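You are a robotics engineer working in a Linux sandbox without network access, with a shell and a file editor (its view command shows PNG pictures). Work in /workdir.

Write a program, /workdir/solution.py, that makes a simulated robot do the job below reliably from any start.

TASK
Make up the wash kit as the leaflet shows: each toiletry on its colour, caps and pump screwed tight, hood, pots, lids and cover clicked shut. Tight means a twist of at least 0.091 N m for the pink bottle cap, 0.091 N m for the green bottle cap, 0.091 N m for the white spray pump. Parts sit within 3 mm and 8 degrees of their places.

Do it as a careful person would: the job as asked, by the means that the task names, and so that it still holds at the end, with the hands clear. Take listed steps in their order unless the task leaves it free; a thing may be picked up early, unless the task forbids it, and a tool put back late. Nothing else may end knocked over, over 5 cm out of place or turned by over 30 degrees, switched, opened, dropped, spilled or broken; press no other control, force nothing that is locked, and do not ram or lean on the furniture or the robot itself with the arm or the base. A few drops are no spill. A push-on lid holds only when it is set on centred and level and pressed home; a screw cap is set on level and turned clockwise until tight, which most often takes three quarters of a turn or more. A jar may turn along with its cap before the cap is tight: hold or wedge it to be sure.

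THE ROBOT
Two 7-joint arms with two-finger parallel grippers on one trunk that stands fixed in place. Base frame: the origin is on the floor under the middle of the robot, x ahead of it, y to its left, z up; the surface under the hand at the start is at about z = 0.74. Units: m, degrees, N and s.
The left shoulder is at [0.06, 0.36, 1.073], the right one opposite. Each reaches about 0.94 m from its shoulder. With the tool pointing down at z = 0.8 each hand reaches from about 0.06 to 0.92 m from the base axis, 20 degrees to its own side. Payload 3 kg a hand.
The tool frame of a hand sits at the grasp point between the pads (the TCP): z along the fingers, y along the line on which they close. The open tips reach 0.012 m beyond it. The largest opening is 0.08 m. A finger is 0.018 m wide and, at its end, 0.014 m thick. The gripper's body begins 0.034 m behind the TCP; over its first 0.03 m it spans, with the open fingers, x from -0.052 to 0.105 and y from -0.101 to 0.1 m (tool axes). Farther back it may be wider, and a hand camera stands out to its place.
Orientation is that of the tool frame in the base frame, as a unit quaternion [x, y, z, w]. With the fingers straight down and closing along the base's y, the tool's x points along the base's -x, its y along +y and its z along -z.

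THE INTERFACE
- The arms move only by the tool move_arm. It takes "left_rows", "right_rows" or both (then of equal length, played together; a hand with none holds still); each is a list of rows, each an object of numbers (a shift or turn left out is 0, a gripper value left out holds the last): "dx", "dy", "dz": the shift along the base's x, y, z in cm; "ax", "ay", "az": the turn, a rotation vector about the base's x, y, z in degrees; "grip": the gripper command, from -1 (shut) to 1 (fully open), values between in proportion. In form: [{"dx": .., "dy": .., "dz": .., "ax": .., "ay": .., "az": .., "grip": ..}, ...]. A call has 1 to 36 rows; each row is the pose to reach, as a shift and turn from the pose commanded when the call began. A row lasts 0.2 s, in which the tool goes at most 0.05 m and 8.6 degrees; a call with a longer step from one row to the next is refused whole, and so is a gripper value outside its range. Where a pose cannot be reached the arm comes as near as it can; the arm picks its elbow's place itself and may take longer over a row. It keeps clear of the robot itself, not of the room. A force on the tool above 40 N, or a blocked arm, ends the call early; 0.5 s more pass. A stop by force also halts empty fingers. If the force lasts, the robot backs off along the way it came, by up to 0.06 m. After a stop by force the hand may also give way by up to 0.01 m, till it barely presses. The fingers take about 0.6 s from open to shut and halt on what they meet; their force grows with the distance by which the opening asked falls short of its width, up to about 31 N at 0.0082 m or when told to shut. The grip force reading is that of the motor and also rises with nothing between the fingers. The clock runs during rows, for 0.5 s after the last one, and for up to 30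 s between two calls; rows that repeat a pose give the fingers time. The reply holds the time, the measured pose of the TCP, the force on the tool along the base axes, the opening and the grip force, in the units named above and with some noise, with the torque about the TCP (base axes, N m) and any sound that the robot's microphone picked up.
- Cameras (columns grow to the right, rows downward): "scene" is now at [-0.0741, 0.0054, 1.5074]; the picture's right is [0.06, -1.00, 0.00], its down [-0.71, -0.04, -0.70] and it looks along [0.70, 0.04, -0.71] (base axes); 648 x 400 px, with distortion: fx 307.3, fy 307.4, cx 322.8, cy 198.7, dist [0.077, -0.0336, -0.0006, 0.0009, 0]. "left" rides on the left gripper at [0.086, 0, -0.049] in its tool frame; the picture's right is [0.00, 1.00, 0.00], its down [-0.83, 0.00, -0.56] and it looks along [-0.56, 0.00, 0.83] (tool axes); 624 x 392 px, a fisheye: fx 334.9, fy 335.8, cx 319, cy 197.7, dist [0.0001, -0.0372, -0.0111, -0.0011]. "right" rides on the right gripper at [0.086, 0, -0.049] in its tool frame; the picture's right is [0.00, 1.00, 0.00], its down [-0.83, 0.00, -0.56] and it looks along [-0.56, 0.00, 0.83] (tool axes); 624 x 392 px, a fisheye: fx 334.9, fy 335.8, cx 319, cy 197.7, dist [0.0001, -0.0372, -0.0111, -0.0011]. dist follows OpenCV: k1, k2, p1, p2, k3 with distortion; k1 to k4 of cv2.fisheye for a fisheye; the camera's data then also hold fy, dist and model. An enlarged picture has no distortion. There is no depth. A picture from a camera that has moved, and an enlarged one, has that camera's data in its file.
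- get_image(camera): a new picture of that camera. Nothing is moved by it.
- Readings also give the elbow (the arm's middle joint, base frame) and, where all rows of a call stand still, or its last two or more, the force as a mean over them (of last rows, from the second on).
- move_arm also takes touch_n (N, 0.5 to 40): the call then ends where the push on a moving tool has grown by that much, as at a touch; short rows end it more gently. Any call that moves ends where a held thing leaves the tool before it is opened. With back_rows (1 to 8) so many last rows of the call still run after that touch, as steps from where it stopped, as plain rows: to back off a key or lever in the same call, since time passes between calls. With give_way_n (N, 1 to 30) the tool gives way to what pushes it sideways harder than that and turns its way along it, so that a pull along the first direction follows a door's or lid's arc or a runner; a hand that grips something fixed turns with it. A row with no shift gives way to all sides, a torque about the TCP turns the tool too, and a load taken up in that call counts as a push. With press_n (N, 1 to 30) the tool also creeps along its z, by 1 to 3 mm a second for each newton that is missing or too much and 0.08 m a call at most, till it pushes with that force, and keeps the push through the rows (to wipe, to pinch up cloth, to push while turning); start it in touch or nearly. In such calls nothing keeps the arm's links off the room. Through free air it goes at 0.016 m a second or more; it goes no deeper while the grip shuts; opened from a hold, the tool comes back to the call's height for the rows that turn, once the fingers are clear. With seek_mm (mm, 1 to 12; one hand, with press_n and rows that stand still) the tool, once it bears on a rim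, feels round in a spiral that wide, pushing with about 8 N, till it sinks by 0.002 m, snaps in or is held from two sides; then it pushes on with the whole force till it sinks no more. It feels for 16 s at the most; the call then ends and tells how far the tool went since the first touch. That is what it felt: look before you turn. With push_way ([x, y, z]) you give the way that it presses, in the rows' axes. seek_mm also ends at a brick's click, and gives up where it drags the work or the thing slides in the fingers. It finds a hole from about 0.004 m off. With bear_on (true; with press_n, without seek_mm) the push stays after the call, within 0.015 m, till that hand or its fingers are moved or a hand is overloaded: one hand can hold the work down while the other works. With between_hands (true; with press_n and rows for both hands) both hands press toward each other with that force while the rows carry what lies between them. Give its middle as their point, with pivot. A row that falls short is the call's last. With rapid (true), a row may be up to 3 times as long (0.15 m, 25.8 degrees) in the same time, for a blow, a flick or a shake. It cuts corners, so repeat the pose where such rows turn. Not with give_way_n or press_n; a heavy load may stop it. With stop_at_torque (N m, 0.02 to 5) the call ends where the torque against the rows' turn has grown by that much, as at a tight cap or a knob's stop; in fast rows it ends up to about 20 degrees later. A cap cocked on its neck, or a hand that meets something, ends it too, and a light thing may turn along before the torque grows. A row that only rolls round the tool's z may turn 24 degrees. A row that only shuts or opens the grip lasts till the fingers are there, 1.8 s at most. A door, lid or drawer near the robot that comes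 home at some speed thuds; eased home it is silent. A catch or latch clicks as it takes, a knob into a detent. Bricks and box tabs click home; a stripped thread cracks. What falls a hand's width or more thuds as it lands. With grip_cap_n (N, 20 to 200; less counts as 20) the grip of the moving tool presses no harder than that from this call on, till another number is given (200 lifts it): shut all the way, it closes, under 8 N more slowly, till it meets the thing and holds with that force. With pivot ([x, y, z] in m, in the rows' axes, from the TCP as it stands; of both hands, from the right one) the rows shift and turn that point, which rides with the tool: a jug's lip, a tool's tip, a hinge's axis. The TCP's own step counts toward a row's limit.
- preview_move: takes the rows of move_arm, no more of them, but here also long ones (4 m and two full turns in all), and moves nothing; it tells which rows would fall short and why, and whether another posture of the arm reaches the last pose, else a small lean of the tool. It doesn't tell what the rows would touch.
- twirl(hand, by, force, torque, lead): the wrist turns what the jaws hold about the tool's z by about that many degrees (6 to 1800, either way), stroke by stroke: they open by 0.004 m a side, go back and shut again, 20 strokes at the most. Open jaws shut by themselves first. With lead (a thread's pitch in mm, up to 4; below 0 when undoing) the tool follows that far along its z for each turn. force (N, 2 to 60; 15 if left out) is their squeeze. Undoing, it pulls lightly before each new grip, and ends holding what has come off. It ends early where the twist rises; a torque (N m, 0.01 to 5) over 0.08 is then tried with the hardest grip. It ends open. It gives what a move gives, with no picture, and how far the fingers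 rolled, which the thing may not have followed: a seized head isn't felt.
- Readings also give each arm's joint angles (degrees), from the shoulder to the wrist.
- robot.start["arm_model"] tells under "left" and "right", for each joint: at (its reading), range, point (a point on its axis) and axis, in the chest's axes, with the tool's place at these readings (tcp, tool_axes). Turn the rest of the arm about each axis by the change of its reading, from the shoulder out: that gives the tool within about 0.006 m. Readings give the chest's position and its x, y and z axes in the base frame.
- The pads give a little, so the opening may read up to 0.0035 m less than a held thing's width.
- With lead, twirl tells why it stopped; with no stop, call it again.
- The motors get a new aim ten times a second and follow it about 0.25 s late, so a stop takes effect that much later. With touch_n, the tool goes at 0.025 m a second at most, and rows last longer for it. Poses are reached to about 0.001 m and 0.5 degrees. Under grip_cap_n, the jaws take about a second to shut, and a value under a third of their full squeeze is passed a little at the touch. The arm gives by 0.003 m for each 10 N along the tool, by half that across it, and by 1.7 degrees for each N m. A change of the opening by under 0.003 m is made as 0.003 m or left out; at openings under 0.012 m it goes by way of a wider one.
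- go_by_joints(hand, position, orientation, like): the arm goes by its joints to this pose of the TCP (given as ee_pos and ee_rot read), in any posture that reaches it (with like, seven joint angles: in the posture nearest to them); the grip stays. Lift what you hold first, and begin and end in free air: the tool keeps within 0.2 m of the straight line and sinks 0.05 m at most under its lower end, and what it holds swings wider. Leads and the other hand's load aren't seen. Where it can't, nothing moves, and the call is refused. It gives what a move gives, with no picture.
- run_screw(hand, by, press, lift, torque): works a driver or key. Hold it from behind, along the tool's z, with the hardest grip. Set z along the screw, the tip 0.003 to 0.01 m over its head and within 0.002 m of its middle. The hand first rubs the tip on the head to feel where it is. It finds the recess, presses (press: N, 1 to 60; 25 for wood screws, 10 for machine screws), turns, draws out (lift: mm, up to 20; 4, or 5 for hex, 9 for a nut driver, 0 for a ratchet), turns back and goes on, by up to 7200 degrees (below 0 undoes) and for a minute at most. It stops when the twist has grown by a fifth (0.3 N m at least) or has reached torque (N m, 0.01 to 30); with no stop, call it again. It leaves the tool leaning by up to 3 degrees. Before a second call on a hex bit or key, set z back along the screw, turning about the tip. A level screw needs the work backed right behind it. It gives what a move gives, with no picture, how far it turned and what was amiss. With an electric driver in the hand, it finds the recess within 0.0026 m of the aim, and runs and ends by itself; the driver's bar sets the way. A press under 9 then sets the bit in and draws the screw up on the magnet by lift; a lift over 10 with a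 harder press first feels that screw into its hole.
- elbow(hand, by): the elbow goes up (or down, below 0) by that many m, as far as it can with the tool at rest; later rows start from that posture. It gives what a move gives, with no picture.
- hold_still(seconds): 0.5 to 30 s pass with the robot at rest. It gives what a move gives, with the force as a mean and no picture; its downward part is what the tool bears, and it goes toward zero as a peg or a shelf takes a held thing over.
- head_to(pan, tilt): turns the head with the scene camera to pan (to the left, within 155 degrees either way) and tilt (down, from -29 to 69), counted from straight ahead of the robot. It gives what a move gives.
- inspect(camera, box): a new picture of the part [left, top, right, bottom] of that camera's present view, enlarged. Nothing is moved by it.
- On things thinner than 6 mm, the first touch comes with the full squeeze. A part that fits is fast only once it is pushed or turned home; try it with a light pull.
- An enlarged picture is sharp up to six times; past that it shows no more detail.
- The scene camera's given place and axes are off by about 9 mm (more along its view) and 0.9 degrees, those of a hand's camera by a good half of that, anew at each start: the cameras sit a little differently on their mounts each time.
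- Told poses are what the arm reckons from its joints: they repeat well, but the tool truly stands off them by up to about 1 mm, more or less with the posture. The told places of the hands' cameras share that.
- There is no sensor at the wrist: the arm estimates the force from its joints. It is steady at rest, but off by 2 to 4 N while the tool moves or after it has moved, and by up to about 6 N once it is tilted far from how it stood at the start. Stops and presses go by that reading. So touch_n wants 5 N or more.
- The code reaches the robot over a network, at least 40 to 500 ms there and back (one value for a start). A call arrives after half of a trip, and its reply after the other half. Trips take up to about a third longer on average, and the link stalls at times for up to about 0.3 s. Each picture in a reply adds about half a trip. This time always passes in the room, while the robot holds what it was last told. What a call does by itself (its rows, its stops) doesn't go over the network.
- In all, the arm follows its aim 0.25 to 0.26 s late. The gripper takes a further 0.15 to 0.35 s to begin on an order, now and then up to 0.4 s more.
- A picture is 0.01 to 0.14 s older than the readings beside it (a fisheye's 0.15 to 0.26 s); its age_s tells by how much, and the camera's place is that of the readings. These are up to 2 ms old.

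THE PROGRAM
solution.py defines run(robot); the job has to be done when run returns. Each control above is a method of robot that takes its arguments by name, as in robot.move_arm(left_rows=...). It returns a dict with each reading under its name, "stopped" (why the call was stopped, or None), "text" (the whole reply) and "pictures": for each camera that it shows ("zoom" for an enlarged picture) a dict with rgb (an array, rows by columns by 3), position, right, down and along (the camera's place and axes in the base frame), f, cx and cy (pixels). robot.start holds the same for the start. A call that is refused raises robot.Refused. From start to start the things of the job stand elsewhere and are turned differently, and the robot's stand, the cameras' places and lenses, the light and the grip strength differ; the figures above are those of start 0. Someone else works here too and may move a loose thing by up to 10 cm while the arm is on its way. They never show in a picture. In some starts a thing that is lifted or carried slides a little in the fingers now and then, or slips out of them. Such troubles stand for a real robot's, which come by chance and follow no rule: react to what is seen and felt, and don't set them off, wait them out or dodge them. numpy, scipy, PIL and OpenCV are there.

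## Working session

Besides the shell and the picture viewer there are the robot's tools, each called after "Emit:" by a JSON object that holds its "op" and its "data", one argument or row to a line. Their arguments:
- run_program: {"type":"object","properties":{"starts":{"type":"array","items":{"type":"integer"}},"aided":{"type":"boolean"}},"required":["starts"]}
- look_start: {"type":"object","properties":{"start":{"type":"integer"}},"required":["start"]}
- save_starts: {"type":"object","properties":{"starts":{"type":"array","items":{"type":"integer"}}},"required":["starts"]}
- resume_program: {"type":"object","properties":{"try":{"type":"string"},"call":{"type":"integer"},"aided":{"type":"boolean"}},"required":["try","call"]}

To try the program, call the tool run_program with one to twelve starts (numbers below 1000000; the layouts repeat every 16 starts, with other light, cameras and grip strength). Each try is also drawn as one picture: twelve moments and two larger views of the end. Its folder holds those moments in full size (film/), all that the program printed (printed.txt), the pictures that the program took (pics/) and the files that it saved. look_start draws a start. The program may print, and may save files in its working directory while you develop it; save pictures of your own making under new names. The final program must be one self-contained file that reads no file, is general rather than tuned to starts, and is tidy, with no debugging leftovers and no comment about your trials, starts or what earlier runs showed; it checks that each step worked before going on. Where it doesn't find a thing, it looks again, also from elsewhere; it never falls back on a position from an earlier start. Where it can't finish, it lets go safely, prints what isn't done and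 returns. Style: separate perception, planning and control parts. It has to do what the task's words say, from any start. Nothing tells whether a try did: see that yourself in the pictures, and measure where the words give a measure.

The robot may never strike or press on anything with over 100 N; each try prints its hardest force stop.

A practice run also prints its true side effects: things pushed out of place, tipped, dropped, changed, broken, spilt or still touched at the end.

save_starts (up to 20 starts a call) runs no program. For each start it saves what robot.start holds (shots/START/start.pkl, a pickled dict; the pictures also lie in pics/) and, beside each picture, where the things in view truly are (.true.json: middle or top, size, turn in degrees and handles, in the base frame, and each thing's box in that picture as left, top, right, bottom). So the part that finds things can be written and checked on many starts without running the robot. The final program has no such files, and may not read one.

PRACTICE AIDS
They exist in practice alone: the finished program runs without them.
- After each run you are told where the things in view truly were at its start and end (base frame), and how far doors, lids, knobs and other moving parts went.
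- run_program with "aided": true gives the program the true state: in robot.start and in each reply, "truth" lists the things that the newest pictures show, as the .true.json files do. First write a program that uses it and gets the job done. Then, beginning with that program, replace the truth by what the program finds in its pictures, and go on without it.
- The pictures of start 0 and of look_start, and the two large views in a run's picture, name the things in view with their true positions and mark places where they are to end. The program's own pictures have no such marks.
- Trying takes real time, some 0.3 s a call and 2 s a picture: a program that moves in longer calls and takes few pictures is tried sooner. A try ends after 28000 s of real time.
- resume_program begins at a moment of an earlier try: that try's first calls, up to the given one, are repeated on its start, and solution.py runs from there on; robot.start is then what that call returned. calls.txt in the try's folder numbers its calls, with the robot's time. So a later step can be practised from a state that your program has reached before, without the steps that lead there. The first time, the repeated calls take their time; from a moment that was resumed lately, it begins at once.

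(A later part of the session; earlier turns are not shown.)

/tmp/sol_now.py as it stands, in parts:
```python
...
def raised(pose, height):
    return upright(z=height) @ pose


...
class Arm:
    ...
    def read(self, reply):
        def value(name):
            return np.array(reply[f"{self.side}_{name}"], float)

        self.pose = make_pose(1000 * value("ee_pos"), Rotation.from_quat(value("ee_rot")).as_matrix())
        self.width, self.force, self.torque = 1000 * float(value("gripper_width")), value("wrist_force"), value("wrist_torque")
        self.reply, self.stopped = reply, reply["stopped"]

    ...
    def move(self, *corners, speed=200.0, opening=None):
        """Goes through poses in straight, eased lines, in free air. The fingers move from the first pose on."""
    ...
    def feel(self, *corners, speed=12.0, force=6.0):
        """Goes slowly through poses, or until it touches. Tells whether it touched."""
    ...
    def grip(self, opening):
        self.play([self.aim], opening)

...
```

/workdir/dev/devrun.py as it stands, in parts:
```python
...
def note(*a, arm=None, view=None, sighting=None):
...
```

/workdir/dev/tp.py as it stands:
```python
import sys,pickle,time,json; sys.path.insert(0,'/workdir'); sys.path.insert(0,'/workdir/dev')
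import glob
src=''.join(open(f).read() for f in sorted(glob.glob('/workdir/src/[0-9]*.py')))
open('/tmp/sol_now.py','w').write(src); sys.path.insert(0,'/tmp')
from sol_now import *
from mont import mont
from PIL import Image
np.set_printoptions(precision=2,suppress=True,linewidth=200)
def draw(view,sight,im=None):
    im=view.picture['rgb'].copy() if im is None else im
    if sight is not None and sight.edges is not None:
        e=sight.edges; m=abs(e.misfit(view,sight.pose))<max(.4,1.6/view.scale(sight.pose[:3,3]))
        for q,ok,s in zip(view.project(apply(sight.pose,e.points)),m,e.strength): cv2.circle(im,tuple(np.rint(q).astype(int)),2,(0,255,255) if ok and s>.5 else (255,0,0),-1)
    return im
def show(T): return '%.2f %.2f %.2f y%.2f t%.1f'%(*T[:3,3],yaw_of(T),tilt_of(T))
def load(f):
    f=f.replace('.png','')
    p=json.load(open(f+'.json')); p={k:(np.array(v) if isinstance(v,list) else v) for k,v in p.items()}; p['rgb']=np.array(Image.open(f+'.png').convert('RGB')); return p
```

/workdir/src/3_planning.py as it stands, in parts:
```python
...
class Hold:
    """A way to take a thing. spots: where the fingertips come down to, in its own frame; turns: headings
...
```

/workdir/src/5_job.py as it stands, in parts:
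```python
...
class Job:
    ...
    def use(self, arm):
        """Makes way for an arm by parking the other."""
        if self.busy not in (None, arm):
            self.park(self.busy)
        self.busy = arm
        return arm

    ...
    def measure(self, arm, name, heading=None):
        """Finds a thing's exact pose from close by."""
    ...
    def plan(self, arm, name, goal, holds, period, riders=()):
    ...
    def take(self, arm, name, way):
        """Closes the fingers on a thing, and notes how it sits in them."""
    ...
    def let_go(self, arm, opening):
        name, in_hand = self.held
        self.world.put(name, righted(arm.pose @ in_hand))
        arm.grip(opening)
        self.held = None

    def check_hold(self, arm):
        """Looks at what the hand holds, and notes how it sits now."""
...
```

```bash
cd /workdir; cat src/5_job.py; cat dev/devrun.py; cat mk.sh build.sh dev/ck.py
```

```text
# ======================================================================================
# The job
# ======================================================================================

ANY_TURN = tuple(range(0, 360, 15))
LEANS = (0, 15, -15, 25, -25, 35, -35, 45, -45)
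WALL_HOLDS = [Hold(3, ((0, -53.5, 16), (-54, -53.5, 16), (54, -53.5, 16)), (0, 180), (0, 15, -15), play=16),
              Hold(3, ((-80.5, -27, 16), (80.5, -27, 16), (-80.5, 27, 16), (80.5, 27, 16)), (90, 270), (0, 15, -15), play=16)]
BOTTLE_HOLDS = [Hold(20, ((0, 0, 63.5),), ANY_TURN, (0, 15, -15))]
HOLDS = {
    **{SHAPES[f"{colour} bottle"]: BOTTLE_HOLDS for colour in ("pink", "green", "blue")},
    **{SHAPES[f"{colour} cap"]: [Hold(27.4, ((0, 0, 6),), squeeze=10)] for colour in ("pink", "green")},
    SHAPES["hood"]: [Hold(23.6, ((0, 0, 7),))],
    SHAPES["orange pot"]: [Hold(43, ((0, 0, 15),), pitches=LEANS, drop=6, squeeze=3.5)],
    SHAPES["purple pot"]: [Hold(43, ((0, 0, 9),), pitches=LEANS, squeeze=4)],
    SHAPES["pot lid"]: [Hold(43.4, ((0, 0, 3),), pitches=LEANS)],
    NOZZLE: [Hold(20, ((0, 0, 7),))],
    PUMP: [Hold(27.4, ((0, 0, 56),), squeeze=10)],
    HOLDER: [Hold(40.6, ((0, 0, 10),), pitches=LEANS, drop=11)],
    SOAP: [Hold(32.8, ((0, 0, 12.5),), pitches=LEANS, drop=6.5)]
    + [Hold(32.8, ((-side * back, 0, z),), pitches=(side * lean,), drop=19 - z)
       for side in (1, -1) for lean, back, z in ((15, 16, 9), (25, 16, 7), (35, 14, 7))],
    SOAP_LID: [Hold(45.6, ((-side * back, 0, z),), pitches=(side * lean,), drop=12.7 - z, release=4)
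               for side in (1, -1) for lean, back, z in ((15, 26.3, 9), (15, 27.8, 9), (25, 27.9, 6.5), (25, 29.4, 6.5))],
    TUBE: [Hold(2.5, ((0, 0, 83),), play=20)],
    COVER: [Hold(14.5, ((0, 0, 100.5),), play=20)],
    LONG_DIVIDER: [Hold(4, ((0, 0, 8), (14, 0, 8), (-14, 0, 8)), (0,))],
    SHORT_DIVIDER: [Hold(4, ((20, 0, 8), (-20, 0, 8)), (0,))],
}


@dataclass
class Fitting:
    """How a part goes onto its base. entry: how far above its seat it first has to be in line."""
    base: str
    seat: np.ndarray
    entry: float
    kind: str = "set"


def in_cell(colour):
    return Fitting("case", upright(*CELLS[colour], FLOOR), RIM - FLOOR)


FITTINGS = {
    "long divider": Fitting("case", upright(z=FLOOR), RIM - FLOOR),
    "first short divider": Fitting("case", upright(-27, 0, FLOOR, 90), RIM - FLOOR),
    "second short divider": Fitting("case", upright(27, 0, FLOOR, 90), RIM - FLOOR),
    "pink bottle": in_cell("pink"), "green bottle": in_cell("green"), "blue bottle": in_cell("blue"),
    "first nozzle": Fitting("pink bottle", upright(z=66.7), 8, "push"),
    "second nozzle": Fitting("green bottle", upright(z=66.7), 8, "push"),
    "pump": Fitting("blue bottle", upright(z=9.5), 66, "screw"),
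    "pink cap": Fitting("pink bottle", upright(z=63), 20, "screw"),
    "green cap": Fitting("green bottle", upright(z=63), 20, "screw"),
    "hood": Fitting("pump", upright(z=68.4), 18, "push"),
    "soap holder": in_cell("yellow"), "orange pot": in_cell("orange"), "tube": in_cell("black"),
    "soap": Fitting("soap holder", upright(z=2), 14),
    "purple pot": Fitting("orange pot", upright(z=20.3), 6, "push"),
    "soap lid": Fitting("soap holder", upright(z=8.3), 15, "press"),
    "pot lid": Fitting("purple pot", upright(z=20.3), 6, "push"),
    "cover": Fitting("case", upright(z=LEDGE), 92, "push"),
}
STROKE, SCREW_PUSH, SCREW_TWIST = 240, 20, 0.2
SEARCH_ORDER = ("cover", "pink bottle", "green bottle", "blue bottle", "long divider", "first short divider",
                "second short divider", "tube", "orange pot", "purple pot", "pot lid", "soap holder", "soap lid", "soap",
                "pump", "pink cap", "green cap", "hood", "first nozzle", "second nozzle")
SURVEY = ((730, 0, -20, 34), (620, 130, 0, 25), (640, 370, 0, 25), (830, 290, 0, 30))
CALIBRATION = ((70, 40, 260, 0), (20, 48, 290, 0), (0, 34, 340, 130), (0, 34, 340, -130),
               (-40, 25, 240, 0), (-85, 42, 270, 0), (-130, 25, 250, 0), (-175, 10, 260, 0))


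def surroundings(points, margin):
    """The corners of an upright prism that holds the points with a margin."""
    low, high = points.min(axis=0), points.max(axis=0)
    around = np.vstack([points[:, :2] + margin * way for way in BEARINGS.T[::15]])
    around = cv2.convexHull(around.astype(np.float32))[:, 0]
    return np.vstack([np.c_[around, np.full(len(around), z)] for z in (low[2], high[2] + margin / 2)])


class Job:
    def __init__(self, robot):
        self.left, self.right = Arm(robot, "left"), Arm(robot, "right")
        self.world, self.busy = World(), None
        self.held = None

    # ---------------------------------------------------------------- moving about

    def obstacles(self, arm, *without):
        return Obstacles(self.world.cloud(*without), arm.table)

    def use(self, arm):
        """Makes way for an arm by parking the other."""
        if self.busy not in (None, arm):
            self.park(self.busy)
        self.busy = arm
        return arm

    def park(self, arm):
        self.travel(arm, make_pose((470, 420 * arm.reach.sign, 1000), DOWN))

    def travel(self, arm, goal, opening=None, margin=12.0):
        load = self.held and (SHAPES[self.held[0]].box, self.held[1])
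        obstacles = self.obstacles(arm, *self.held[:1]) if self.held else self.obstacles(arm)
        arm.move(*plan_way(arm.reach, obstacles, arm.aim, goal, max(arm.width, opening or 0), load, margin), opening=opening)

    def fly(self, arm, goal):
        """Moves high above a table that has not been surveyed."""
        height = max(arm.aim[2, 3], goal[2, 3])
        arm.move(raised(arm.aim, height - arm.aim[2, 3]), raised(goal, height - goal[2, 3]), goal)

    # ---------------------------------------------------------------- looking

    def overview(self, arm, x, y, heading, slant):
        self.fly(arm, viewpoint(np.array([x, y, arm.table]), heading, slant, 400))
        return arm.look(rectangle(arm.table + 20, 150, 150, (x, y)))

    def calibration_views(self, arm, case):
        high = Obstacles(np.zeros((0, 3)), arm.table + 115)
        corners, views = apply(case, CASE.corners), []
        for swing, slant, span, aside in CALIBRATION:
            heading = arm.reach.bearing(case[:3, 3]) + swing * arm.reach.sign
            self.fly(arm, plan_look(arm.reach, high, corners + aside * attitude(heading)[:, 1], heading, slant, span))
            views.append(arm.look(surroundings(corners, 18)))
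        return views

    def calibrate(self, arm, views, slack):
        for first in (True, False):
            sightings = [(view, detect_case(view, arm.table, 15 if first else 1)) for view in views]
            sightings = [(view, s) for view, s in sightings if s and s.support > 0.75]
            if len(sightings) < 4:
                raise Trouble("the case is not seen well enough")
            case, error = calibrate(arm.camera, sightings, arm.table, slack)
            arm.table = case[2, 3]
        note("calibrated", arm.side, len(sightings), case, error, arm.camera.mount_error[:3, 3], arm.camera.focus)
        return case

    def identify(self, views, names, level):
        """Looks for things in views, and notes those that are borne out."""
        for name in names:
            shape = SHAPES[name]
            self.world.poses.pop(name, None)
            clutter, taken = self.world.cloud("cover"), self.world.footprints("rack", "stand").values()
            places = []
            for sighting in sorted((s for view in views for s in detect(view, shape, level + RACK_HEIGHT.get(shape, 0))),
                                   key=lambda s: -s.support):
                print_ = footprint(shape, sighting.pose)
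                if (sighting.support > 0.55 and 480 < sighting.pose[0, 3] < 980 and all(offset(sighting.pose, p) > 5 for p in places)
                        and all(floor_gap(print_, other) > -3 for other in taken)):
                    places.append(sighting.pose)
            best = max((confirm(views, shape, pose, clutter) for pose in places[:6]), key=lambda s: s.support, default=None)
            note("  identified", name, best and best.pose, best and best.support)
            if best and best.support > 0.62:
                self.world.put(name, best.pose)

    def place_boards(self, level):
        poses = self.world.poses
        long, names = poses["long divider"], ("first short divider", "second short divider")
        shorts = sorted((poses[name] for name in names), key=lambda pose: offset(pose, long))
        poses.update(zip(names, shorts))
        rack = long if apply(inverse(long), shorts[0][:3, 3])[1] < 0 else long @ upright(yaw=180)
        poses["rack"] = raised(rack @ upright(y=-RACK_PITCH), level - rack[2, 3])
        along = poses["pump"][:2, 3] - (poses["first nozzle"][:2, 3] + poses["second nozzle"][:2, 3]) / 2
        poses["stand"] = upright(*poses["pump"][:2, 3], level, np.degrees(np.arctan2(along[1], along[0]))) @ upright(x=-67)

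    def survey(self):
        views = {}
        for arm in (self.right, self.left):
            sign = arm.reach.sign
            self.use(arm)
            wide = [self.overview(arm, x, y * sign, heading * sign, slant) for x, y, heading, slant in SURVEY[::-1]]
            case = detect_case(wide[-1], arm.table, 15)
            views[arm] = wide, self.calibration_views(arm, case.pose)
            self.world.put("case", self.calibrate(arm, wide + views[arm][1], 3))
            self.fly(arm, make_pose((470, 420 * sign, 1000), DOWN))
        wide = views[self.left][0] + views[self.right][0]
        level = (self.left.table + self.right.table) / 2
        self.world.scenery = leaflet_points(wide, level)
        self.identify(wide, SEARCH_ORDER, level)
        self.place_boards(level)
        for arm in (self.right, self.left):
            self.touch_table(self.use(arm))
            self.world.put("case", self.calibrate(arm, sum(views[arm], []), 0.1))

    def touch_table(self, arm):
        spots = free_spots(arm.reach, SOAP, upright(640, 100 * arm.reach.sign, arm.table), self.world.footprints().values(), 15)
        for spot in spots[:40:4]:
            for tool in plan_push(arm.reach, self.obstacles(arm), spot[:3, 3] + (0, 0, 5), 0)[:1]:
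                self.travel(arm, tool, 0)
                if arm.feel(raised(tool, -11), speed=8):
                    corner = apply(arm.pose, [(x, 0, TIP) for x in (-FINGER_HALF, FINGER_HALF)])
                    note("touched", arm.side, corner[:, 2].min(), arm.table, spot)
                    arm.table = corner[:, 2].min()
                return

    def view_of(self, arm, name, heading=None, slant=CAMERA_SLANT, margin=14.0):
        shape, pose = SHAPES[name], self.world.poses[name]
        corners = apply(pose, shape.corners)
        heading = arm.reach.bearing(pose[:3, 3]) if heading is None else heading
        obstacles = self.obstacles(arm)
        tool = plan_look(arm.reach, obstacles, corners, heading, slant, max(150, 2.2 * shape.radius), self.obstacles(arm, name, "case"))
        self.travel(arm, tool)
        return arm.look(surroundings(corners, margin))

    def measure(self, arm, name, heading=None):
        """Finds a thing's exact pose from close by."""
        shape = SHAPES[name]
        view = self.view_of(arm, name, heading)
        guess = righted(self.world.poses[name])
        if name not in self.world.packed:
            guess = raised(guess, arm.table + RACK_HEIGHT.get(shape, 0) - guess[2, 3])
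        clutter = self.world.cloud(*[name] * (name != "case"))
        sighting = fit_shape(view, shape, guess, standing(shape), 5, clutter)
        note("  measured", name, sighting.pose, sighting.support, "moved", (inverse(guess) @ sighting.pose)[:3, 3], view=view, sighting=sighting)
        if sighting.support < 0.5:
            raise Trouble(f"the {name} is not where it was")
        pose = righted(sighting.pose)
        if "bottle" in name:
            yaw = label_yaw(view, pose)
            note("  label", yaw)
            if yaw is not None:
                pose = upright(*pose[:3, 3], yaw)
        self.world.put(name, pose)
        return pose

    # ---------------------------------------------------------------- handling

    def plan(self, arm, name, goal, holds, period, riders=()):
        source = self.world.poses[name]
        for way in plan_transfers(arm.reach, self.obstacles(arm, name, *riders), source, goal, period, holds):
            take, put = (pose @ upright(yaw=spin) @ way.grasp for pose, spin in zip((source, goal), way.spins))
            if arm.can_reach([raised(take, 100), take, raised(take, 100), raised(put, 100), put]):
                note("  plan", name, "take", angles_of(take), "put", angles_of(put), "at", way.grasp[:3, 3], "drop", way.hold.drop)
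                return way
        raise Trouble(f"there is no way to take the {name}")

    def take(self, arm, name, way):
        """Closes the fingers on a thing, and notes how it sits in them."""
        pose = self.world.poses[name] @ upright(yaw=way.spins[0])
        tool = pose @ way.grasp
        self.travel(arm, raised(tool, 25), way.hold.width + way.hold.play)
        arm.move(raised(tool, 12), speed=100)
        if arm.feel(tool, speed=25, force=8):
            raise Trouble(f"the fingers met something beside the {name}")
        error = apply(inverse(tool), arm.pose[:3, 3])
        arm.grip(way.hold.width - way.hold.squeeze)
        note("  took", name, "error", error, arm=arm)
        if not way.hold.width - 3.5 < arm.width < way.hold.width + 2.5:
            raise Trouble(f"the fingers did not close on the {name}")
        self.held = name, upright(-error[0], 0, -error[2]) @ inverse(way.grasp)

    def let_go(self, arm, opening):
        name, in_hand = self.held
        self.world.put(name, righted(arm.pose @ in_hand))
        arm.grip(opening)
        self.held = None

    def check_hold(self, arm):
        """Looks at what the hand holds, and notes how it sits now."""
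        name, in_hand = self.held
        shape, pose = SHAPES[name], arm.pose @ in_hand
        view = arm.look(surroundings(apply(pose, shape.corners), 8))
        tool = view.told @ inverse(arm.camera.told_mount)
        sighting = fit_shape(view, shape, tool @ in_hand, (2, 1, 2, 0.5, 2, 1), 3, apply(tool, finger_points(arm.width)), tool[:3, :3])
        seen = inverse(tool) @ sighting.pose
        note("  in hand", name, sighting.support, "shift", apply(seen, shape.middle) - apply(in_hand, shape.middle), turn_between(in_hand, seen),
             view=view, sighting=sighting)

    def drag(self, arm, name, goal, holds, riders=()):
        way = self.plan(arm, name, goal, holds, 360, riders)
        self.take(arm, name, way)
        tool = goal @ way.grasp
        arm.move(raised(tool, arm.aim[2, 3] - tool[2, 3]), speed=50)
        note("  dragged", arm=arm)
        self.let_go(arm, way.hold.width + way.hold.play)

    def insert(self, arm, goal, entry, drop=0.0):
        """Lowers what is held onto a pose. Tells how far above that it came to rest."""
        tool = goal @ inverse(self.held[1])
        self.travel(arm, raised(tool, entry + 20))
        self.check_hold(arm)
        path = [pose @ inverse(self.held[1]) for pose in way_in(SHAPES[self.held[0]], goal, entry)]
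        arm.move(path[0], speed=80)
        arm.settle(path[0])
        note("  over", (arm.pose - path[0])[:3, 3], turn_between(path[0], arm.pose))
        arm.feel(*path[1:], raised(tool, drop or -3))
        note("  lowered", (arm.pose - tool)[:3, 3], turn_between(tool, arm.pose), arm=arm)
        return arm.pose[2, 3] - tool[2, 3] - drop

    # ---------------------------------------------------------------- steps

    def set_aside(self, name, keep_free):
        arm = self.use(self.left if self.world.poses[name][1, 3] > 0 else self.right)
        source = self.measure(arm, name)
        goal = free_spots(arm.reach, SHAPES[name], source, [*self.world.footprints(name).values(), *keep_free])[0]
        way = self.plan(arm, name, goal, HOLDS[SHAPES[name]], SHAPES[name].period)
        self.take(arm, name, way)
        self.insert(arm, goal @ upright(yaw=way.spins[1]), 0)
        self.let_go(arm, way.hold.width + way.hold.release)

    def arrange(self):
        """Brings the case, and the long divider on its rack, within easy reach."""
        world = self.world
        self.rack_home = world.poses["rack"]
        drawn = rack_goal(self.left.reach, self.rack_home)
        prints = world.footprints("case")
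        loose = {name: p for name, p in prints.items() if name in SEARCH_ORDER and SHAPES[name] not in RACK_HEIGHT and name != "cover"}
        fixed = [prints["cover"], prints["stand"], prints["rack"]]
        goal = case_goal((self.left.reach, self.right.reach), world.poses["case"], fixed, loose.values(), footprint(RACK, drawn))
        sweeps = [footprint(CASE, world.poses["case"], goal), footprint(RACK, self.rack_home, drawn)]
        note("arrange: case", world.poses["case"], "->", goal, "rack pull", offset(drawn, self.rack_home))
        for name, print_ in loose.items():
            if min(floor_gap(print_, sweep) for sweep in sweeps) < 8:
                self.set_aside(name, sweeps)
        if goal is not world.poses["case"]:
            self.drag(self.use(self.left), "case", goal, WALL_HOLDS)
        self.shift_rack(drawn)

    def shift_rack(self, goal):
        world, arm = self.world, self.left
        change = goal @ inverse(world.poses["rack"])
        if offset(goal, world.poses["rack"]) > 1:
            names = [name for name in SHAPES if "divider" in name and name not in world.packed]
            nearest = min(names, key=lambda name: apply(inverse(goal), world.poses[name][:3, 3])[1])
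            start = self.measure(self.use(arm), nearest)
            self.drag(arm, nearest, change @ start, [Hold(4, ((0, 0, 8),), (0, 180), (0, 15, -15))], names)
            for name in names + ["rack"]:
                if name != nearest:
                    world.put(name, change @ world.poses[name])

    def screw(self, arm, seated, width):
        """Turns what is held clockwise under a push that keeps the bottle still, until the twist rises twice running."""
        def tool(heading):
            return make_pose(seated[:3, 3] + (0, 0, 3), attitude(heading))

        middle = arm.reach.bearing(seated[:3, 3]) - 45 * arm.reach.sign
        heading, turned, stops = arm.reach.unwound(arm.pose)[0], 0, 0
        arm.bear([tool(heading)] * 6, 10)
        note("  on neck", (arm.pose - seated)[:3, 3], arm=arm)
        while stops < 2 and turned < 1100:
            if heading < middle - STROKE / 2 + 30:
                arm.ease(tool(heading))
                arm.grip(width + 9)
                arm.move(tool(heading + 5))
                heading = middle + STROKE / 2
                arm.move(tool(heading))
                arm.grip(0)
            arm.bear([tool(heading)] * 4, SCREW_PUSH)
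            arm.bear([tool(h) for h in np.arange(heading - 7, middle - STROKE / 2, -7)], SCREW_PUSH, stop_at_torque=SCREW_TWIST)
            advance = heading - arm.reach.unwound(arm.pose)[0]
            stops = bool(arm.stopped) * (1 + stops * (advance < 25))
            heading, turned = heading - advance, turned + advance
            note("  turned", turned, stops, (arm.pose - seated)[:3, 3], arm=arm)
        arm.ease(tool(heading))

    def fit(self, name):
        fitting, shape = FITTINGS[name], SHAPES[name]
        arm = self.use(self.left if self.world.poses[name][1, 3] > 0 else self.right)
        base = self.measure(arm, fitting.base)
        goal = upright(*base[:3, 3], yaw_of(base if SHAPES[fitting.base].period else self.world.poses["case"])) @ fitting.seat
        self.measure(arm, name)
        way = self.plan(arm, name, goal, HOLDS[shape], 360 if "bottle" in name or name == "tube" else shape.period)
        self.take(arm, name, way)
        self.check_hold(arm)
        goal = goal @ upright(yaw=way.spins[1])
        if self.insert(arm, goal, fitting.entry, way.hold.drop) > 2 and fitting.kind == "set":
            raise Trouble("stuck")
        tool = goal @ inverse(self.held[1])
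        if fitting.kind == "push":
            for force in (8, 14, 20, 28):
                clicked = arm.bear([tool] * 6, force)
                note("  pressed", force, (arm.pose - tool)[:3, 3], arm=arm)
                if clicked or "nozzle" in name:
                    break
            arm.ease(tool)
        if fitting.kind == "screw":
            self.screw(arm, tool, way.hold.width)
        self.let_go(arm, way.hold.width + way.hold.release)
        self.world.put(name, goal)
        self.world.packed.add(name)
        if fitting.kind == "press":
            self.press_home(arm, name)

    def press_home(self, arm, name):
        pose = self.world.poses[name]
        top = apply(pose, (0, 0, SHAPES[name].height))
        tool = plan_push(arm.reach, self.obstacles(arm, name), top, 0)[0]
        note("  push", angles_of(tool))
        self.travel(arm, raised(tool, 25), 0)
        arm.feel(raised(tool, -2))
        note("  touched", (arm.pose - tool)[:3, 3], arm=arm)
        for force in (8, 14, 20, 28):
            clicked = arm.bear([tool] * 6, force)
            note("  pressed", force, (arm.pose - tool)[:3, 3], arm=arm)
            if clicked:
                break
        arm.ease(tool)

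    def steps(self):
        steps = [lambda name=name: self.fit(name) for name in FITTINGS]
        return [self.survey, self.arrange, *steps[:2], lambda: self.shift_rack(self.rack_home)] + steps[2:]


# ---- development only
import pickle, time, traceback, os
np.set_printoptions(precision=2, suppress=True, linewidth=220)
class Counting:
    def __init__(self, robot, n): self.r, self.n, self.start, self.Refused = robot, n, robot.start, robot.Refused
    def __getattr__(self, name):
        f = getattr(self.r, name)
        def call(**kw):
            self.n += 1
            return f(**kw)
        return call
ROBOT = None; PICS = []
def fmt(v):
    if isinstance(v, np.ndarray) and v.shape == (4, 4): return '(%.1f %.1f %.1f y%.1f t%.1f)' % (*v[:3, 3], yaw_of(v), tilt_of(v))
    if isinstance(v, (float, np.floating)): return '%.2f' % v
    if isinstance(v, np.ndarray): return '[' + ' '.join('%.1f' % x for x in v.ravel()) + ']'
    return str(v)
def note(*a, arm=None, view=None, sighting=None):
    line = '#%d ' % (ROBOT.n if ROBOT else 0) + ' '.join(fmt(v) for v in a)
    if arm:
        r = arm.reply
        ex = [l[:110] for l in r['text'].split('\n') if l and not l.startswith(('left_', 'right_', 'chest', 'head', 'time_s', 'left joints allow', 'right joints allow', 'stops so far'))]
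        ex = [('touch' if 'as much as was asked' in l else 'twist' if 'torque grew' in l else l) for l in ex]
        line += ' | w%.1f f%s %s' % (arm.width, fmt(arm.force), ex or '')
    print(line)
    if view is not None:
        im = view.picture['rgb'].copy()
        if sighting is not None and sighting.edges is not None:
            e = sighting.edges; m = abs(e.misfit(view, sighting.pose)) < max(.4, 1.6 / view.scale(sighting.pose[:3, 3]))
            for q, ok, s in zip(view.project(apply(sighting.pose, e.points)), m, e.strength):
                cv2.circle(im, tuple(np.rint(q).astype(int)), 2, (0, 255, 255) if ok and s > .5 else (255, 0, 0), -1)
        cv2.putText(im, '#%d' % ROBOT.n, (5, 25), 0, .8, (255, 0, 255), 2)
        cv2.imwrite('fit%04d.jpg' % ROBOT.n, im[..., ::-1])
def save(job, k):
    keep = [(a, a.robot) for a in (job.left, job.right)]
    for a, _ in keep: a.robot = None
    d = dict(job.__dict__); d['busy'] = job.busy and job.busy.side
    for side in ('left', 'right'):
        arm = d[side]; d[side] = {**arm.__dict__, 'reach': None, 'camera': dict(arm.camera.__dict__)}
    d['world'] = dict(job.world.__dict__)
    pickle.dump((d, k, ROBOT.n), open('ck%02d.pkl' % k, 'wb'))
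    for a, r in keep: a.robot = r
def restore(robot, path):
    global ROBOT
    d, k, n = pickle.load(open(path, 'rb')); ROBOT = Counting(robot, n)
    job = Job.__new__(Job); job.__dict__.update(d)
    for side in ('left', 'right'):
        arm = Arm.__new__(Arm); arm.__dict__.update(d[side]); arm.robot = ROBOT; arm.reach = Reach(1 if side == 'left' else -1)
        arm.camera = Camera.__new__(Camera); arm.camera.__dict__.update(d[side]['camera']); setattr(job, side, arm)
    job.world = World(); job.world.__dict__.update(d['world']); job.busy = d['busy'] and getattr(job, d['busy'])
    return job, k
def run(robot):
    global ROBOT
    if RESUME: job, first = restore(robot, RESUME)
    else: ROBOT = Counting(robot, 0); job, first = Job(ROBOT), 0
    for k, step in enumerate(job.steps()):
        if first <= k <= LAST:
            t = time.process_time()
            try: step()
            except Exception: print(traceback.format_exc()[-900:]); break
            save(job, k + 1); print('== step', k, 'done; resume', k + 1, 'at call', ROBOT.n, 'cpu %.0f' % (time.process_time() - t))
    if 'EXTRA' in globals(): EXTRA(job)
#!/bin/bash
# mk.sh LAST [checkpoint] [extra file]
cd /workdir; cat src/[0-9]*.py dev/devrun.py $3 > solution.py
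if [ -n "$2" ]; then echo "RESUME='/workdir/$2'" >> solution.py; else echo "RESUME=None" >> solution.py; fi
echo "LAST=$1" >> solution.py; python3 -m py_compile solution.py
#!/bin/bash
# build.sh [extra dev file]: concatenates src into solution.py
cd /workdir; cat src/[0-9]*.py "$@" > solution.py; python3 -m py_compile solution.py
from tp import *
class FakeRobot:
    start=None; Refused=Exception
def loadjob(path):
    import sol_now, sys, types
    m=types.ModuleType('<run_path>'); m.__dict__.update(sol_now.__dict__); sys.modules['<run_path>']=m
    d,k,n=pickle.load(open(path,'rb'))
    job = Job.__new__(Job); job.__dict__.update(d)
    for side in ('left', 'right'):
        arm = Arm.__new__(Arm); arm.__dict__.update(d[side]); arm.reach = Reach(1 if side == 'left' else -1)
        arm.camera = Camera.__new__(Camera); arm.camera.__dict__.update(d[side]['camera']); setattr(job, side, arm)
    job.world = World(); job.world.__dict__.update(d['world'])
    return job
```

```bash
cd /workdir; cat runs/031_start1/printed.txt | cut -c1-260; ls runs/031_start1 runs/031_start1/film; ls runs | tail -20
```

```text
#415   measured case (673.8 4.2 738.8 y-90.3 t0.0) 1.00 moved [-2.7 3.7 -0.1]
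#417   measured soap holder (557.4 181.6 739.3 y-90.6 t0.0) 1.00 moved [-0.4 -0.6 0.3]
#418   plan soap holder take [-0.6 -15.0 0.0] put [179.7 -15.0 0.0] at [-0.3 0.0 24.9] drop 11
#422   took soap holder error [0.1 0.1 -0.2] | w39.7 f[0.2 1.2 1.9] 
#423   in hand soap holder 0.99 shift [-0.5 0.2 0.2] [-0.1 -1.7 -0.3]
#425   in hand soap holder 0.91 shift [-0.1 0.3 -0.2] [-0.2 -0.9 -0.3]
#426   over [-0.3 -0.0 0.3] [0.2 0.1 -0.0]
#427   lowered [-0.2 -0.3 11.1] [0.2 0.1 -0.0] | w39.7 f[0.9 0.6 0.8] 
== step 15 done; resume 16 at call 428 cpu 1
#430   measured case (673.4 4.2 738.9 y-90.4 t0.0) 1.00 moved [-0.1 -0.4 -0.1]
#432   measured orange pot (635.5 144.9 738.9 y-90.0 t0.0) 0.96 moved [-0.2 0.1 -0.1]
#433   plan orange pot take [-15.0 -15.0 0.0] put [-165.4 -15.0 0.0] at [-0.3 0.0 29.9] drop 6
#437   took orange pot error [0.4 0.1 -0.2] | w41.3 f[0.0 1.3 1.3] 
#438   in hand orange pot 1.00 shift [-1.1 0.2 1.0] [-0.0 -0.5 -0.1]
#440   in hand orange pot 0.88 shift [-0.8 0.2 0.8] [-0.1 -0.4 -0.1]
#443   over [-0.1 -0.1 -0.2] [0.1 -0.1 -0.2]
#444   lowered [-0.2 -0.2 5.4] [0.1 -0.1 -0.2] | w41.3 f[0.9 0.3 0.9] 
== step 16 done; resume 17 at call 445 cpu 1
#447   measured case (673.6 4.4 738.8 y-90.4 t0.0) 1.00 moved [-0.1 0.1 -0.1]
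#449   measured tube (715.0 450.5 739.0 y-76.5 t0.0) 0.77 moved [-0.3 -0.8 0.0]
#450   plan tube take [-76.5 -0.0 0.0] put [-90.4 -0.0 0.0] at [0.0 0.0 96.0] drop 0.00
#454   took tube error [0.0 0.2 0.4] | w0.0 f[0.3 1.5 1.8] 
#455   in hand tube 1.00 shift [-2.9 -0.1 5.1] [0.2 -1.4 -0.2]
#457   in hand tube 1.00 shift [-2.8 0.0 5.3] [0.2 -1.2 -0.3]
#460   over [-0.0 0.3 0.3] [0.0 0.2 0.0]
#461   lowered [0.2 -1.0 1.3] [0.0 0.2 0.0] | w0.0 f[1.0 0.9 1.5] ['touch']
== step 17 done; resume 18 at call 462 cpu 1
#464   measured soap holder (644.8 4.8 743.1 y179.6 t0.0) 1.00 moved [1.7 -0.3 0.3]
#466   measured soap (668.7 232.7 738.8 y-95.9 t0.0) 1.00 moved [0.8 -0.6 -0.1]
#467   plan soap take [-95.9 15.0 0.0] put [-0.4 15.0 0.0] at [-15.7 0.0 23.9] drop 10
#471   took soap error [-1.0 -0.4 0.2] | w31.7 f[-0.1 0.8 0.7] 
#472   in hand soap 0.71 shift [-2.1 0.3 0.9] [0.2 2.2 0.1]
#474   in hand soap 0.81 shift [-1.5 0.2 0.5] [-0.1 2.6 -0.7]
#476   over [0.1 0.1 0.0] [0.1 -0.2 -0.2]
#477   lowered [0.1 0.4 10.0] [0.1 -0.2 -0.2] | w31.7 f[0.7 -0.4 1.0] 
== step 18 done; resume 19 at call 478 cpu 1
#480   measured orange pot (645.7 58.6 743.0 y-165.4 t0.0) 0.91 moved [1.2 -0.3 0.2]
#482   measured purple pot (640.5 368.8 738.9 y-90.0 t0.0) 0.87 moved [0.5 0.0 -0.0]
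#483   plan purple pot take [-0.0 -0.0 0.0] put [-45.4 -0.0 0.0] at [0.0 0.0 22.0] drop 0.00
#487   took purple pot error [0.2 0.6 0.1] | w41.3 f[0.1 1.1 1.8] 
#488   in hand purple pot 0.88 shift [-1.3 0.3 1.1] [-0.0 -0.6 0.0]
#490   in hand purple pot 0.97 shift [-0.4 0.2 0.6] [-0.1 -0.5 -0.0]
#493   over [-0.2 0.3 0.1] [0.0 0.0 -0.2]
#494   lowered [-0.3 -0.2 1.1] [0.0 0.0 -0.2] | w42.6 f[0.9 2.1 0.0] ['touch']
#495   pressed 8 [0.1 -0.2 0.9] | w42.6 f[0.0 2.2 8.6] 
#496   pressed 14 [0.1 -0.3 0.7] | w42.6 f[-0.1 3.1 14.1] 
#497   pressed 20 [0.4 -0.3 -0.2] | w42.6 f[-2.2 4.4 20.2] ['heard: snap']
== step 19 done; resume 20 at call 500 cpu 1
#503   measured soap holder (644.3 4.8 743.3 y179.8 t0.0) 0.88 moved [0.6 0.0 0.2]
#505   measured soap lid (813.8 -51.0 739.4 y-90.8 t0.0) 1.00 moved [0.2 0.1 -0.0]
#506   plan soap lid take [89.2 25.0 0.0] put [-0.2 25.0 0.0] at [-29.2 0.0 22.1] drop 6.20
#510   took soap lid error [-0.3 0.3 -0.3] | w41.4 f[-0.1 0.4 -1.0] 
Traceback (most recent call last):
  File "solution.py", line 1491, in run
    try: step()
         ~~~~^^
  File "solution.py", line 1429, in <lambda>
    steps = [lambda name=name: self.fit(name) for name in FITTINGS]
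                               ~~~~~~~~^^^^^^
  File "solution.py", line 1392, in fit
    self.take(arm, name, way)
    ~~~~~~~~~^^^^^^^^^^^^^^^^
  File "solution.py", line 1278, in take
    raise Trouble(f"the fingers did not close on the {name}")
<run_path>.Trouble: the fingers did not close on the soap lid

runs/031_start1:
calls.txt
ck16.pkl
ck17.pkl
ck18.pkl
ck19.pkl
ck20.pkl
film
film.png
fit0415.jpg
fit0417.jpg
fit0423.jpg
fit0425.jpg
fit0430.jpg
fit0432.jpg
fit0438.jpg
fit0440.jpg
fit0447.jpg
fit0449.jpg
fit0455.jpg
fit0457.jpg
fit0464.jpg
fit0466.jpg
fit0472.jpg
fit0474.jpg
fit0480.jpg
fit0482.jpg
fit0488.jpg
fit0490.jpg
fit0503.jpg
fit0505.jpg
pics
printed.txt
solution.py

runs/031_start1/film:
00_826s.png
01_826s.png
02_871s.png
03_871s.png
04_871s.png
05_919s.png
06_919s.png
07_968s.png
08_968s.png
09_968s.png
10_1001s.png
11_1001s.png
015_start0
015_start2
015_start5
015_start9
016_start1
017_start1
018_start1
019_start1
020_start1
021_start1
022_start1
023_start1
024_start1
025_start1
026_start1
027_start1
028_start1
029_start1
030_start1
031_start1
```

View /workdir/runs/031_start1/film.png

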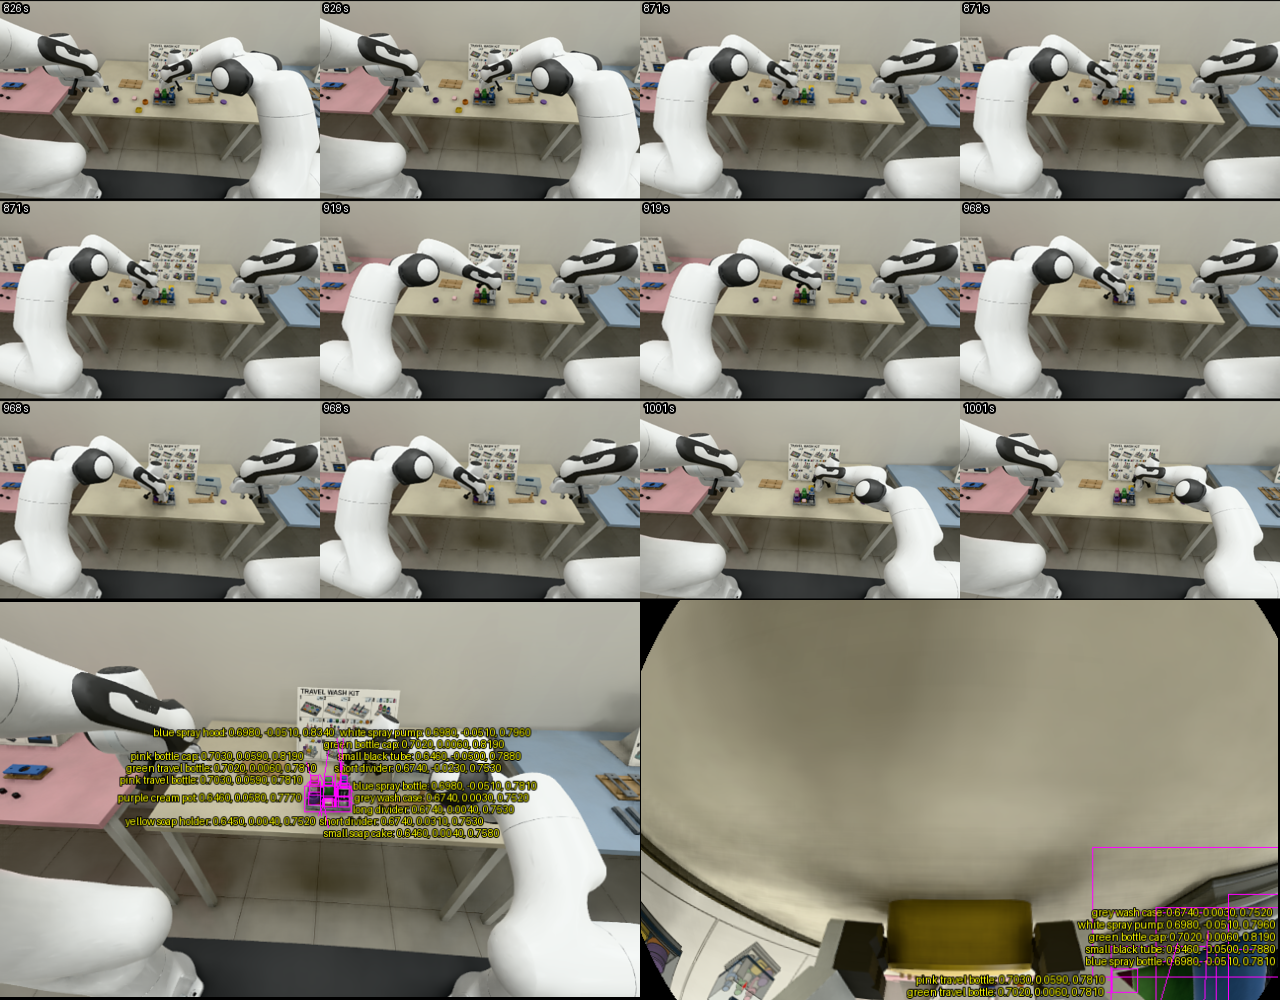

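View /workdir/pics/leaf1.png

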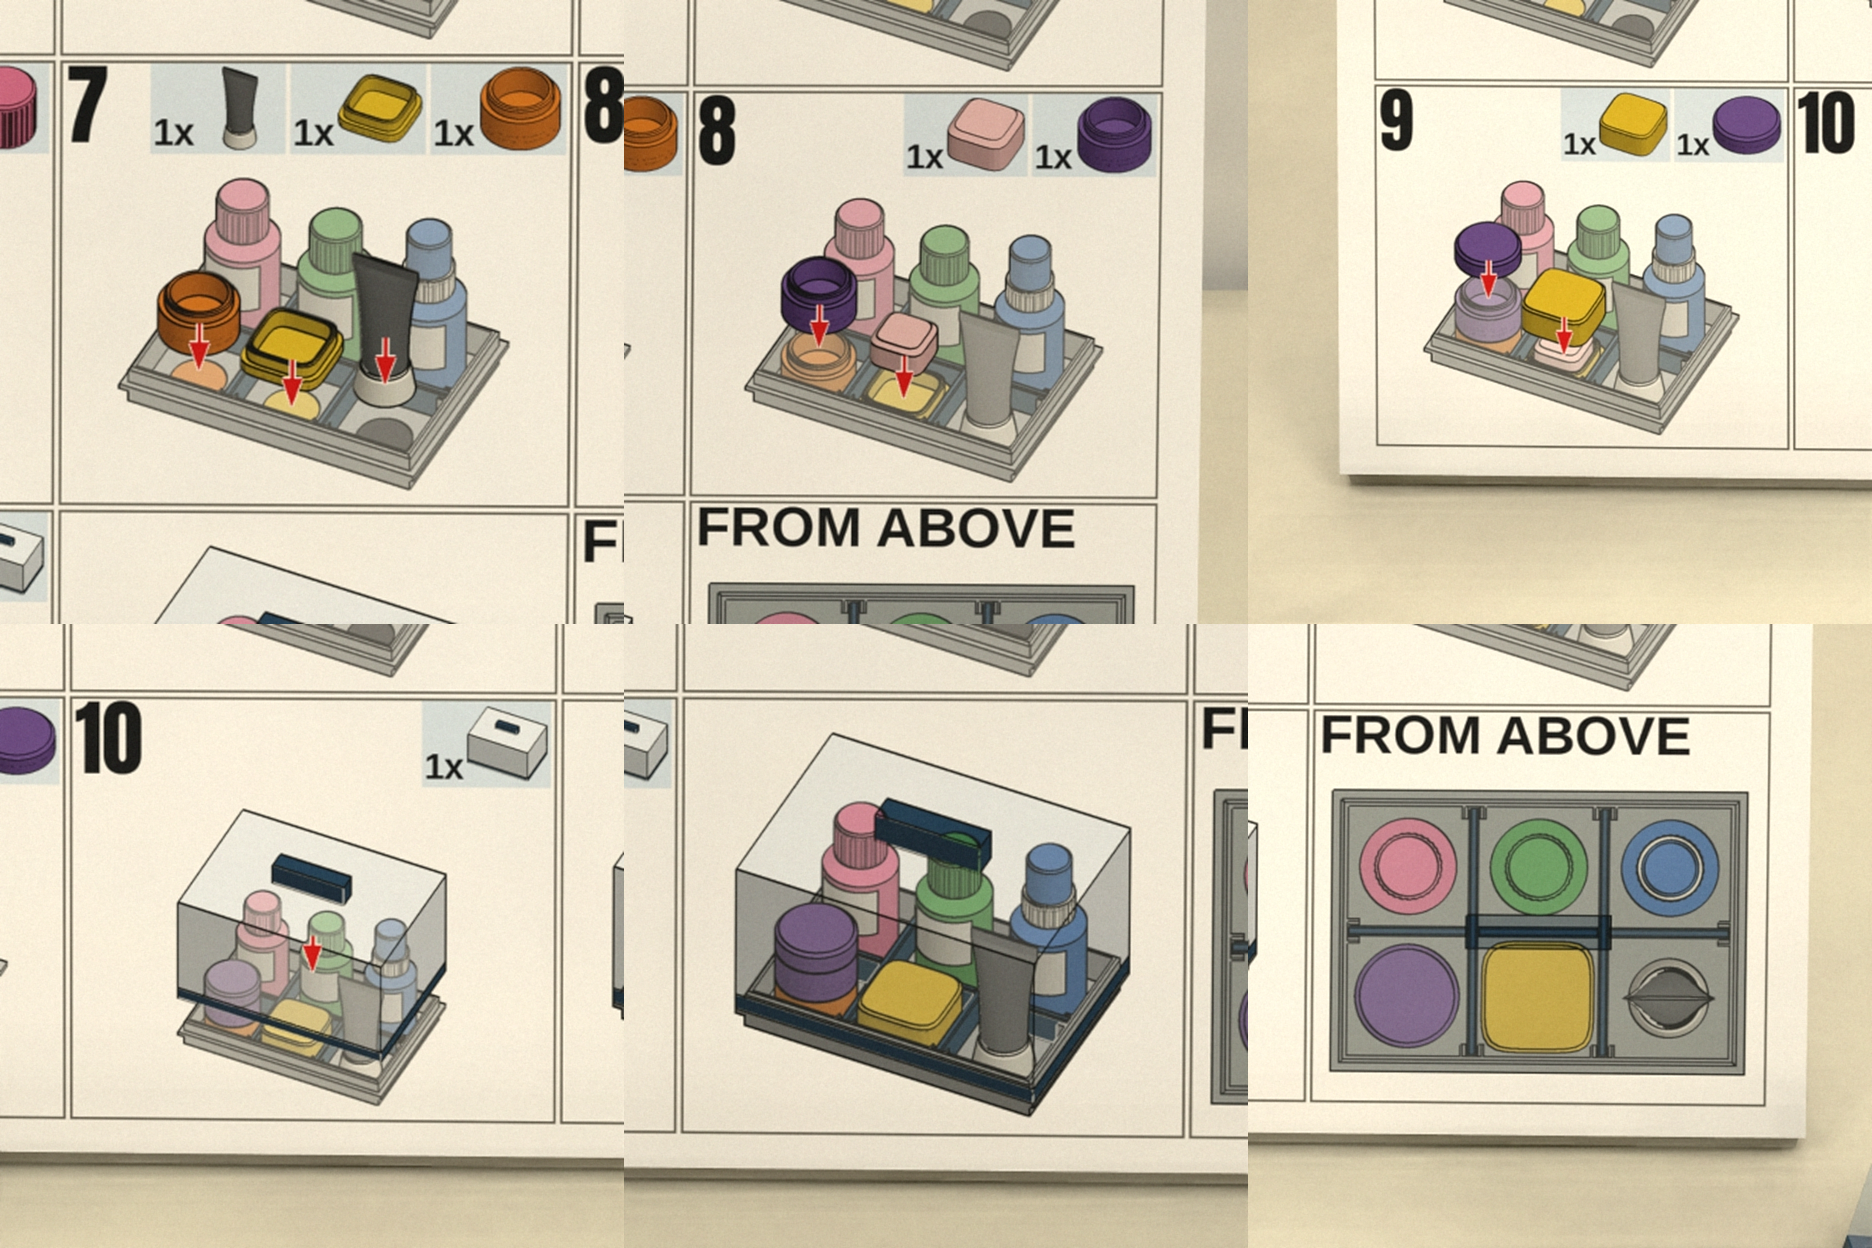

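```bash
cd /workdir; cat > dev/e_lid.py <<'EOF'

def EXTRA(job):
    arm = job.use(job.right); name = "soap lid"
    for pitch, d, z, sq in ((25, 14, 7, 3), (25, 12, 7, 3), (25, 10, 7, 3), (15, 12, 9, 3), (15, 10, 9, 3), (15, 10, 9, 6), (25, 8, 7, 3)):
        pose = job.measure(arm, name)
        back = d + (9 + 6.3 * min(1, pitch / 25)) * np.cos(np.radians(pitch))
        hold = Hold(46.2, ((-back, 0, z),), pitches=(pitch,), squeeze=sq)
        way = job.plan(arm, name, pose, [hold], 90)
        try:
            job.take(arm, name, way)
        except Trouble as e:
            print("fail", pitch, d, e); arm.grip(60); continue
        print("== pitch", pitch, "d", d, "sq", sq, arm.reply["right_gripper_force"])
        job.check_hold(arm)
        down = arm.aim
        arm.move(raised(down, 30))
        job.check_hold(arm)
        arm.read(arm.robot.hold_still(seconds=15))
        note("  after 15 s", arm=arm)
        job.check_hold(arm)
        arm.feel(raised(down, 0.5), speed=25)
        job.let_go(arm, 60)
EOF
./mk.sh 0 runs/031_start1/ck20.pkl dev/e_lid.py
```

```text
(no output)
```

Emit:
{"op": "resume_program", "data": {
  "try": "031_start1",
  "call": 500
}}

```text
start 1: the program crashed; ended at 1092 s after 45 calls; force stops 0; side effects: none; picture: runs/032_start1/film.png
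truly, at the start (base frame, m): grey wash case middle [0.697, -0.019, 0.752], turned -86.0 degrees; long divider middle [0.896, 0.296, 0.757], turned -93.0 degrees; short divider middle [0.856, 0.298, 0.757], turned -93.0 degrees; short divider middle [0.816, 0.3, 0.757], turned -93.0 degrees; pink travel bottle middle [0.802, 0.049, 0.777], turned -90.0 degrees; white bottle nozzle middle [0.677, -0.212, 0.756], turned -84.0 degrees; green travel bottle middle [0.831, 0.147, 0.777], turned -74.0 degrees; white bottle nozzle middle [0.684, -0.269, 0.756], turned -84.0 degrees; blue spray bottle middle [0.726, 0.236, 0.777], turned -83.0 degrees; orange cream pot middle [0.636, 0.144, 0.753], turned -81.0 degrees; yellow soap holder middle [0.558, 0.181, 0.748], turned -90.0 degrees; small soap cake middle [0.67, 0.232, 0.75], turned -96.0 degrees; small black tube middle [0.715, 0.45, 0.784], turned -74.0 degrees; pink bottle cap middle [0.585, -0.107, 0.752], turned -128.0 degrees; green bottle cap middle [0.566, -0.177, 0.752], turned -75.0 degrees; white spray pump middle [0.692, -0.347, 0.795], turned -84.0 degrees
truly, at the end (base frame, m): grey wash case middle [0.674, 0.003, 0.752], turned -90.0 degrees; long divider middle [0.674, 0.004, 0.753], turned -90.0 degrees; short divider middle [0.674, 0.031, 0.753], turned 0.0 degrees; short divider middle [0.674, -0.023, 0.753], turned 0.0 degrees; pink travel bottle middle [0.703, 0.059, 0.781], turned -106.0 degrees; green travel bottle middle [0.702, 0.006, 0.781], turned -175.0 degrees; blue spray bottle middle [0.698, -0.051, 0.781], turned -139.0 degrees; orange cream pot middle [0.646, 0.058, 0.757], turned 128.0 degrees; yellow soap holder middle [0.645, 0.004, 0.752], turned 90.0 degrees; small soap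 cake middle [0.646, 0.004, 0.758], turned 2.0 degrees; small black tube middle [0.646, -0.05, 0.788], turned -90.0 degrees; pink bottle cap middle [0.703, 0.059, 0.819], turned -147.0 degrees; green bottle cap middle [0.702, 0.006, 0.819], turned -147.0 degrees; white spray pump middle [0.698, -0.051, 0.796], turned -105.0 degrees; blue spray hood middle [0.698, -0.051, 0.834], turned -78.0 degrees; purple cream pot middle [0.646, 0.058, 0.777], turned -159.0 degrees
#503   measured soap lid (813.7 -51.2 739.6 y-90.9 t0.0) 1.00 moved [0.4 0.0 0.2]
#504   plan soap lid take [89.1 25.0 -0.0] put [89.1 25.0 -0.0] at [-27.7 0.0 22.6] drop 0.00
#508   took soap lid error [0.4 -0.2 -0.1] | w43.4 f[1.8 -0.9 0.3] 
== pitch 25 d 14 sq 3 0.6
#509   in hand soap lid 0.68 shift [-0.7 1.0 1.3] [-0.0 2.4 0.0]
#511   in hand soap lid 0.02 shift [-0.6 0.1 -1.3] [-0.0 -0.3 0.0]
#512   after 15 s | w43.2 f[0.9 -0.7 -0.3] 
#513   in hand soap lid 0.03 shift [-0.6 0.1 -1.4] [-0.1 -0.1 0.2]
#517   measured soap lid (813.5 -47.2 739.6 y89.5 t0.0) 1.00 moved [3.7 -0.2 0.2]
#518   plan soap lid take [89.5 25.0 0.0] put [89.5 25.0 0.0] at [-25.7 0.0 22.6] drop 0.00
#522   took soap lid error [-0.5 0.5 -0.4] | w43.2 f[0.1 -0.9 3.3] ['stopped in row 1 (right hand): the held thing left the tool; the commanded pose is now the measured one']
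== pitch 25 d 12 sq 3 38.5
#523   in hand soap lid 0.53 shift [-0.5 1.0 0.6] [-0.0 1.3 0.5]
#525   in hand soap lid 0.55 shift [-0.5 1.0 0.3] [-0.0 0.7 0.6]
#526   after 15 s | w43.0 f[1.2 -1.0 -0.5] 
#527   in hand soap lid 0.75 shift [-0.4 1.0 0.0] [-0.0 0.4 0.5]
#531   measured soap lid (813.0 -46.8 739.4 y88.4 t0.0) 1.00 moved [0.5 0.3 0.0]
#532   plan soap lid take [88.4 25.0 -0.0] put [88.4 25.0 -0.0] at [-23.7 0.0 22.6] drop 0.00
#536   took soap lid error [-0.6 -0.3 -0.7] | w44.8 f[0.2 0.1 0.1] 
== pitch 25 d 10 sq 3 18.3
#537   in hand soap lid 0.62 shift [-0.5 0.9 -0.4] [0.0 0.7 0.4]
#539   in hand soap lid 0.75 shift [-0.4 1.0 -0.6] [0.0 0.7 0.3]
#540   after 15 s | w44.6 f[0.4 -1.8 -1.4] 
#541   in hand soap lid 0.70 shift [-0.3 1.0 -0.7] [-0.0 0.8 0.3]
#545   measured soap lid (812.5 -46.5 739.4 y88.3 t0.0) 1.00 moved [0.5 0.3 0.0]
Traceback (most recent call last):
  File "solution.py", line 1494, in run
    if 'EXTRA' in globals(): EXTRA(job)
                             ~~~~~^^^^^
  File "solution.py", line 1502, in EXTRA
    way = job.plan(arm, name, pose, [hold], 90)
  File "solution.py", line 1264, in plan
    raise Trouble(f"there is no way to take the {name}")
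<run_path>.Trouble: there is no way to take the soap lid
```

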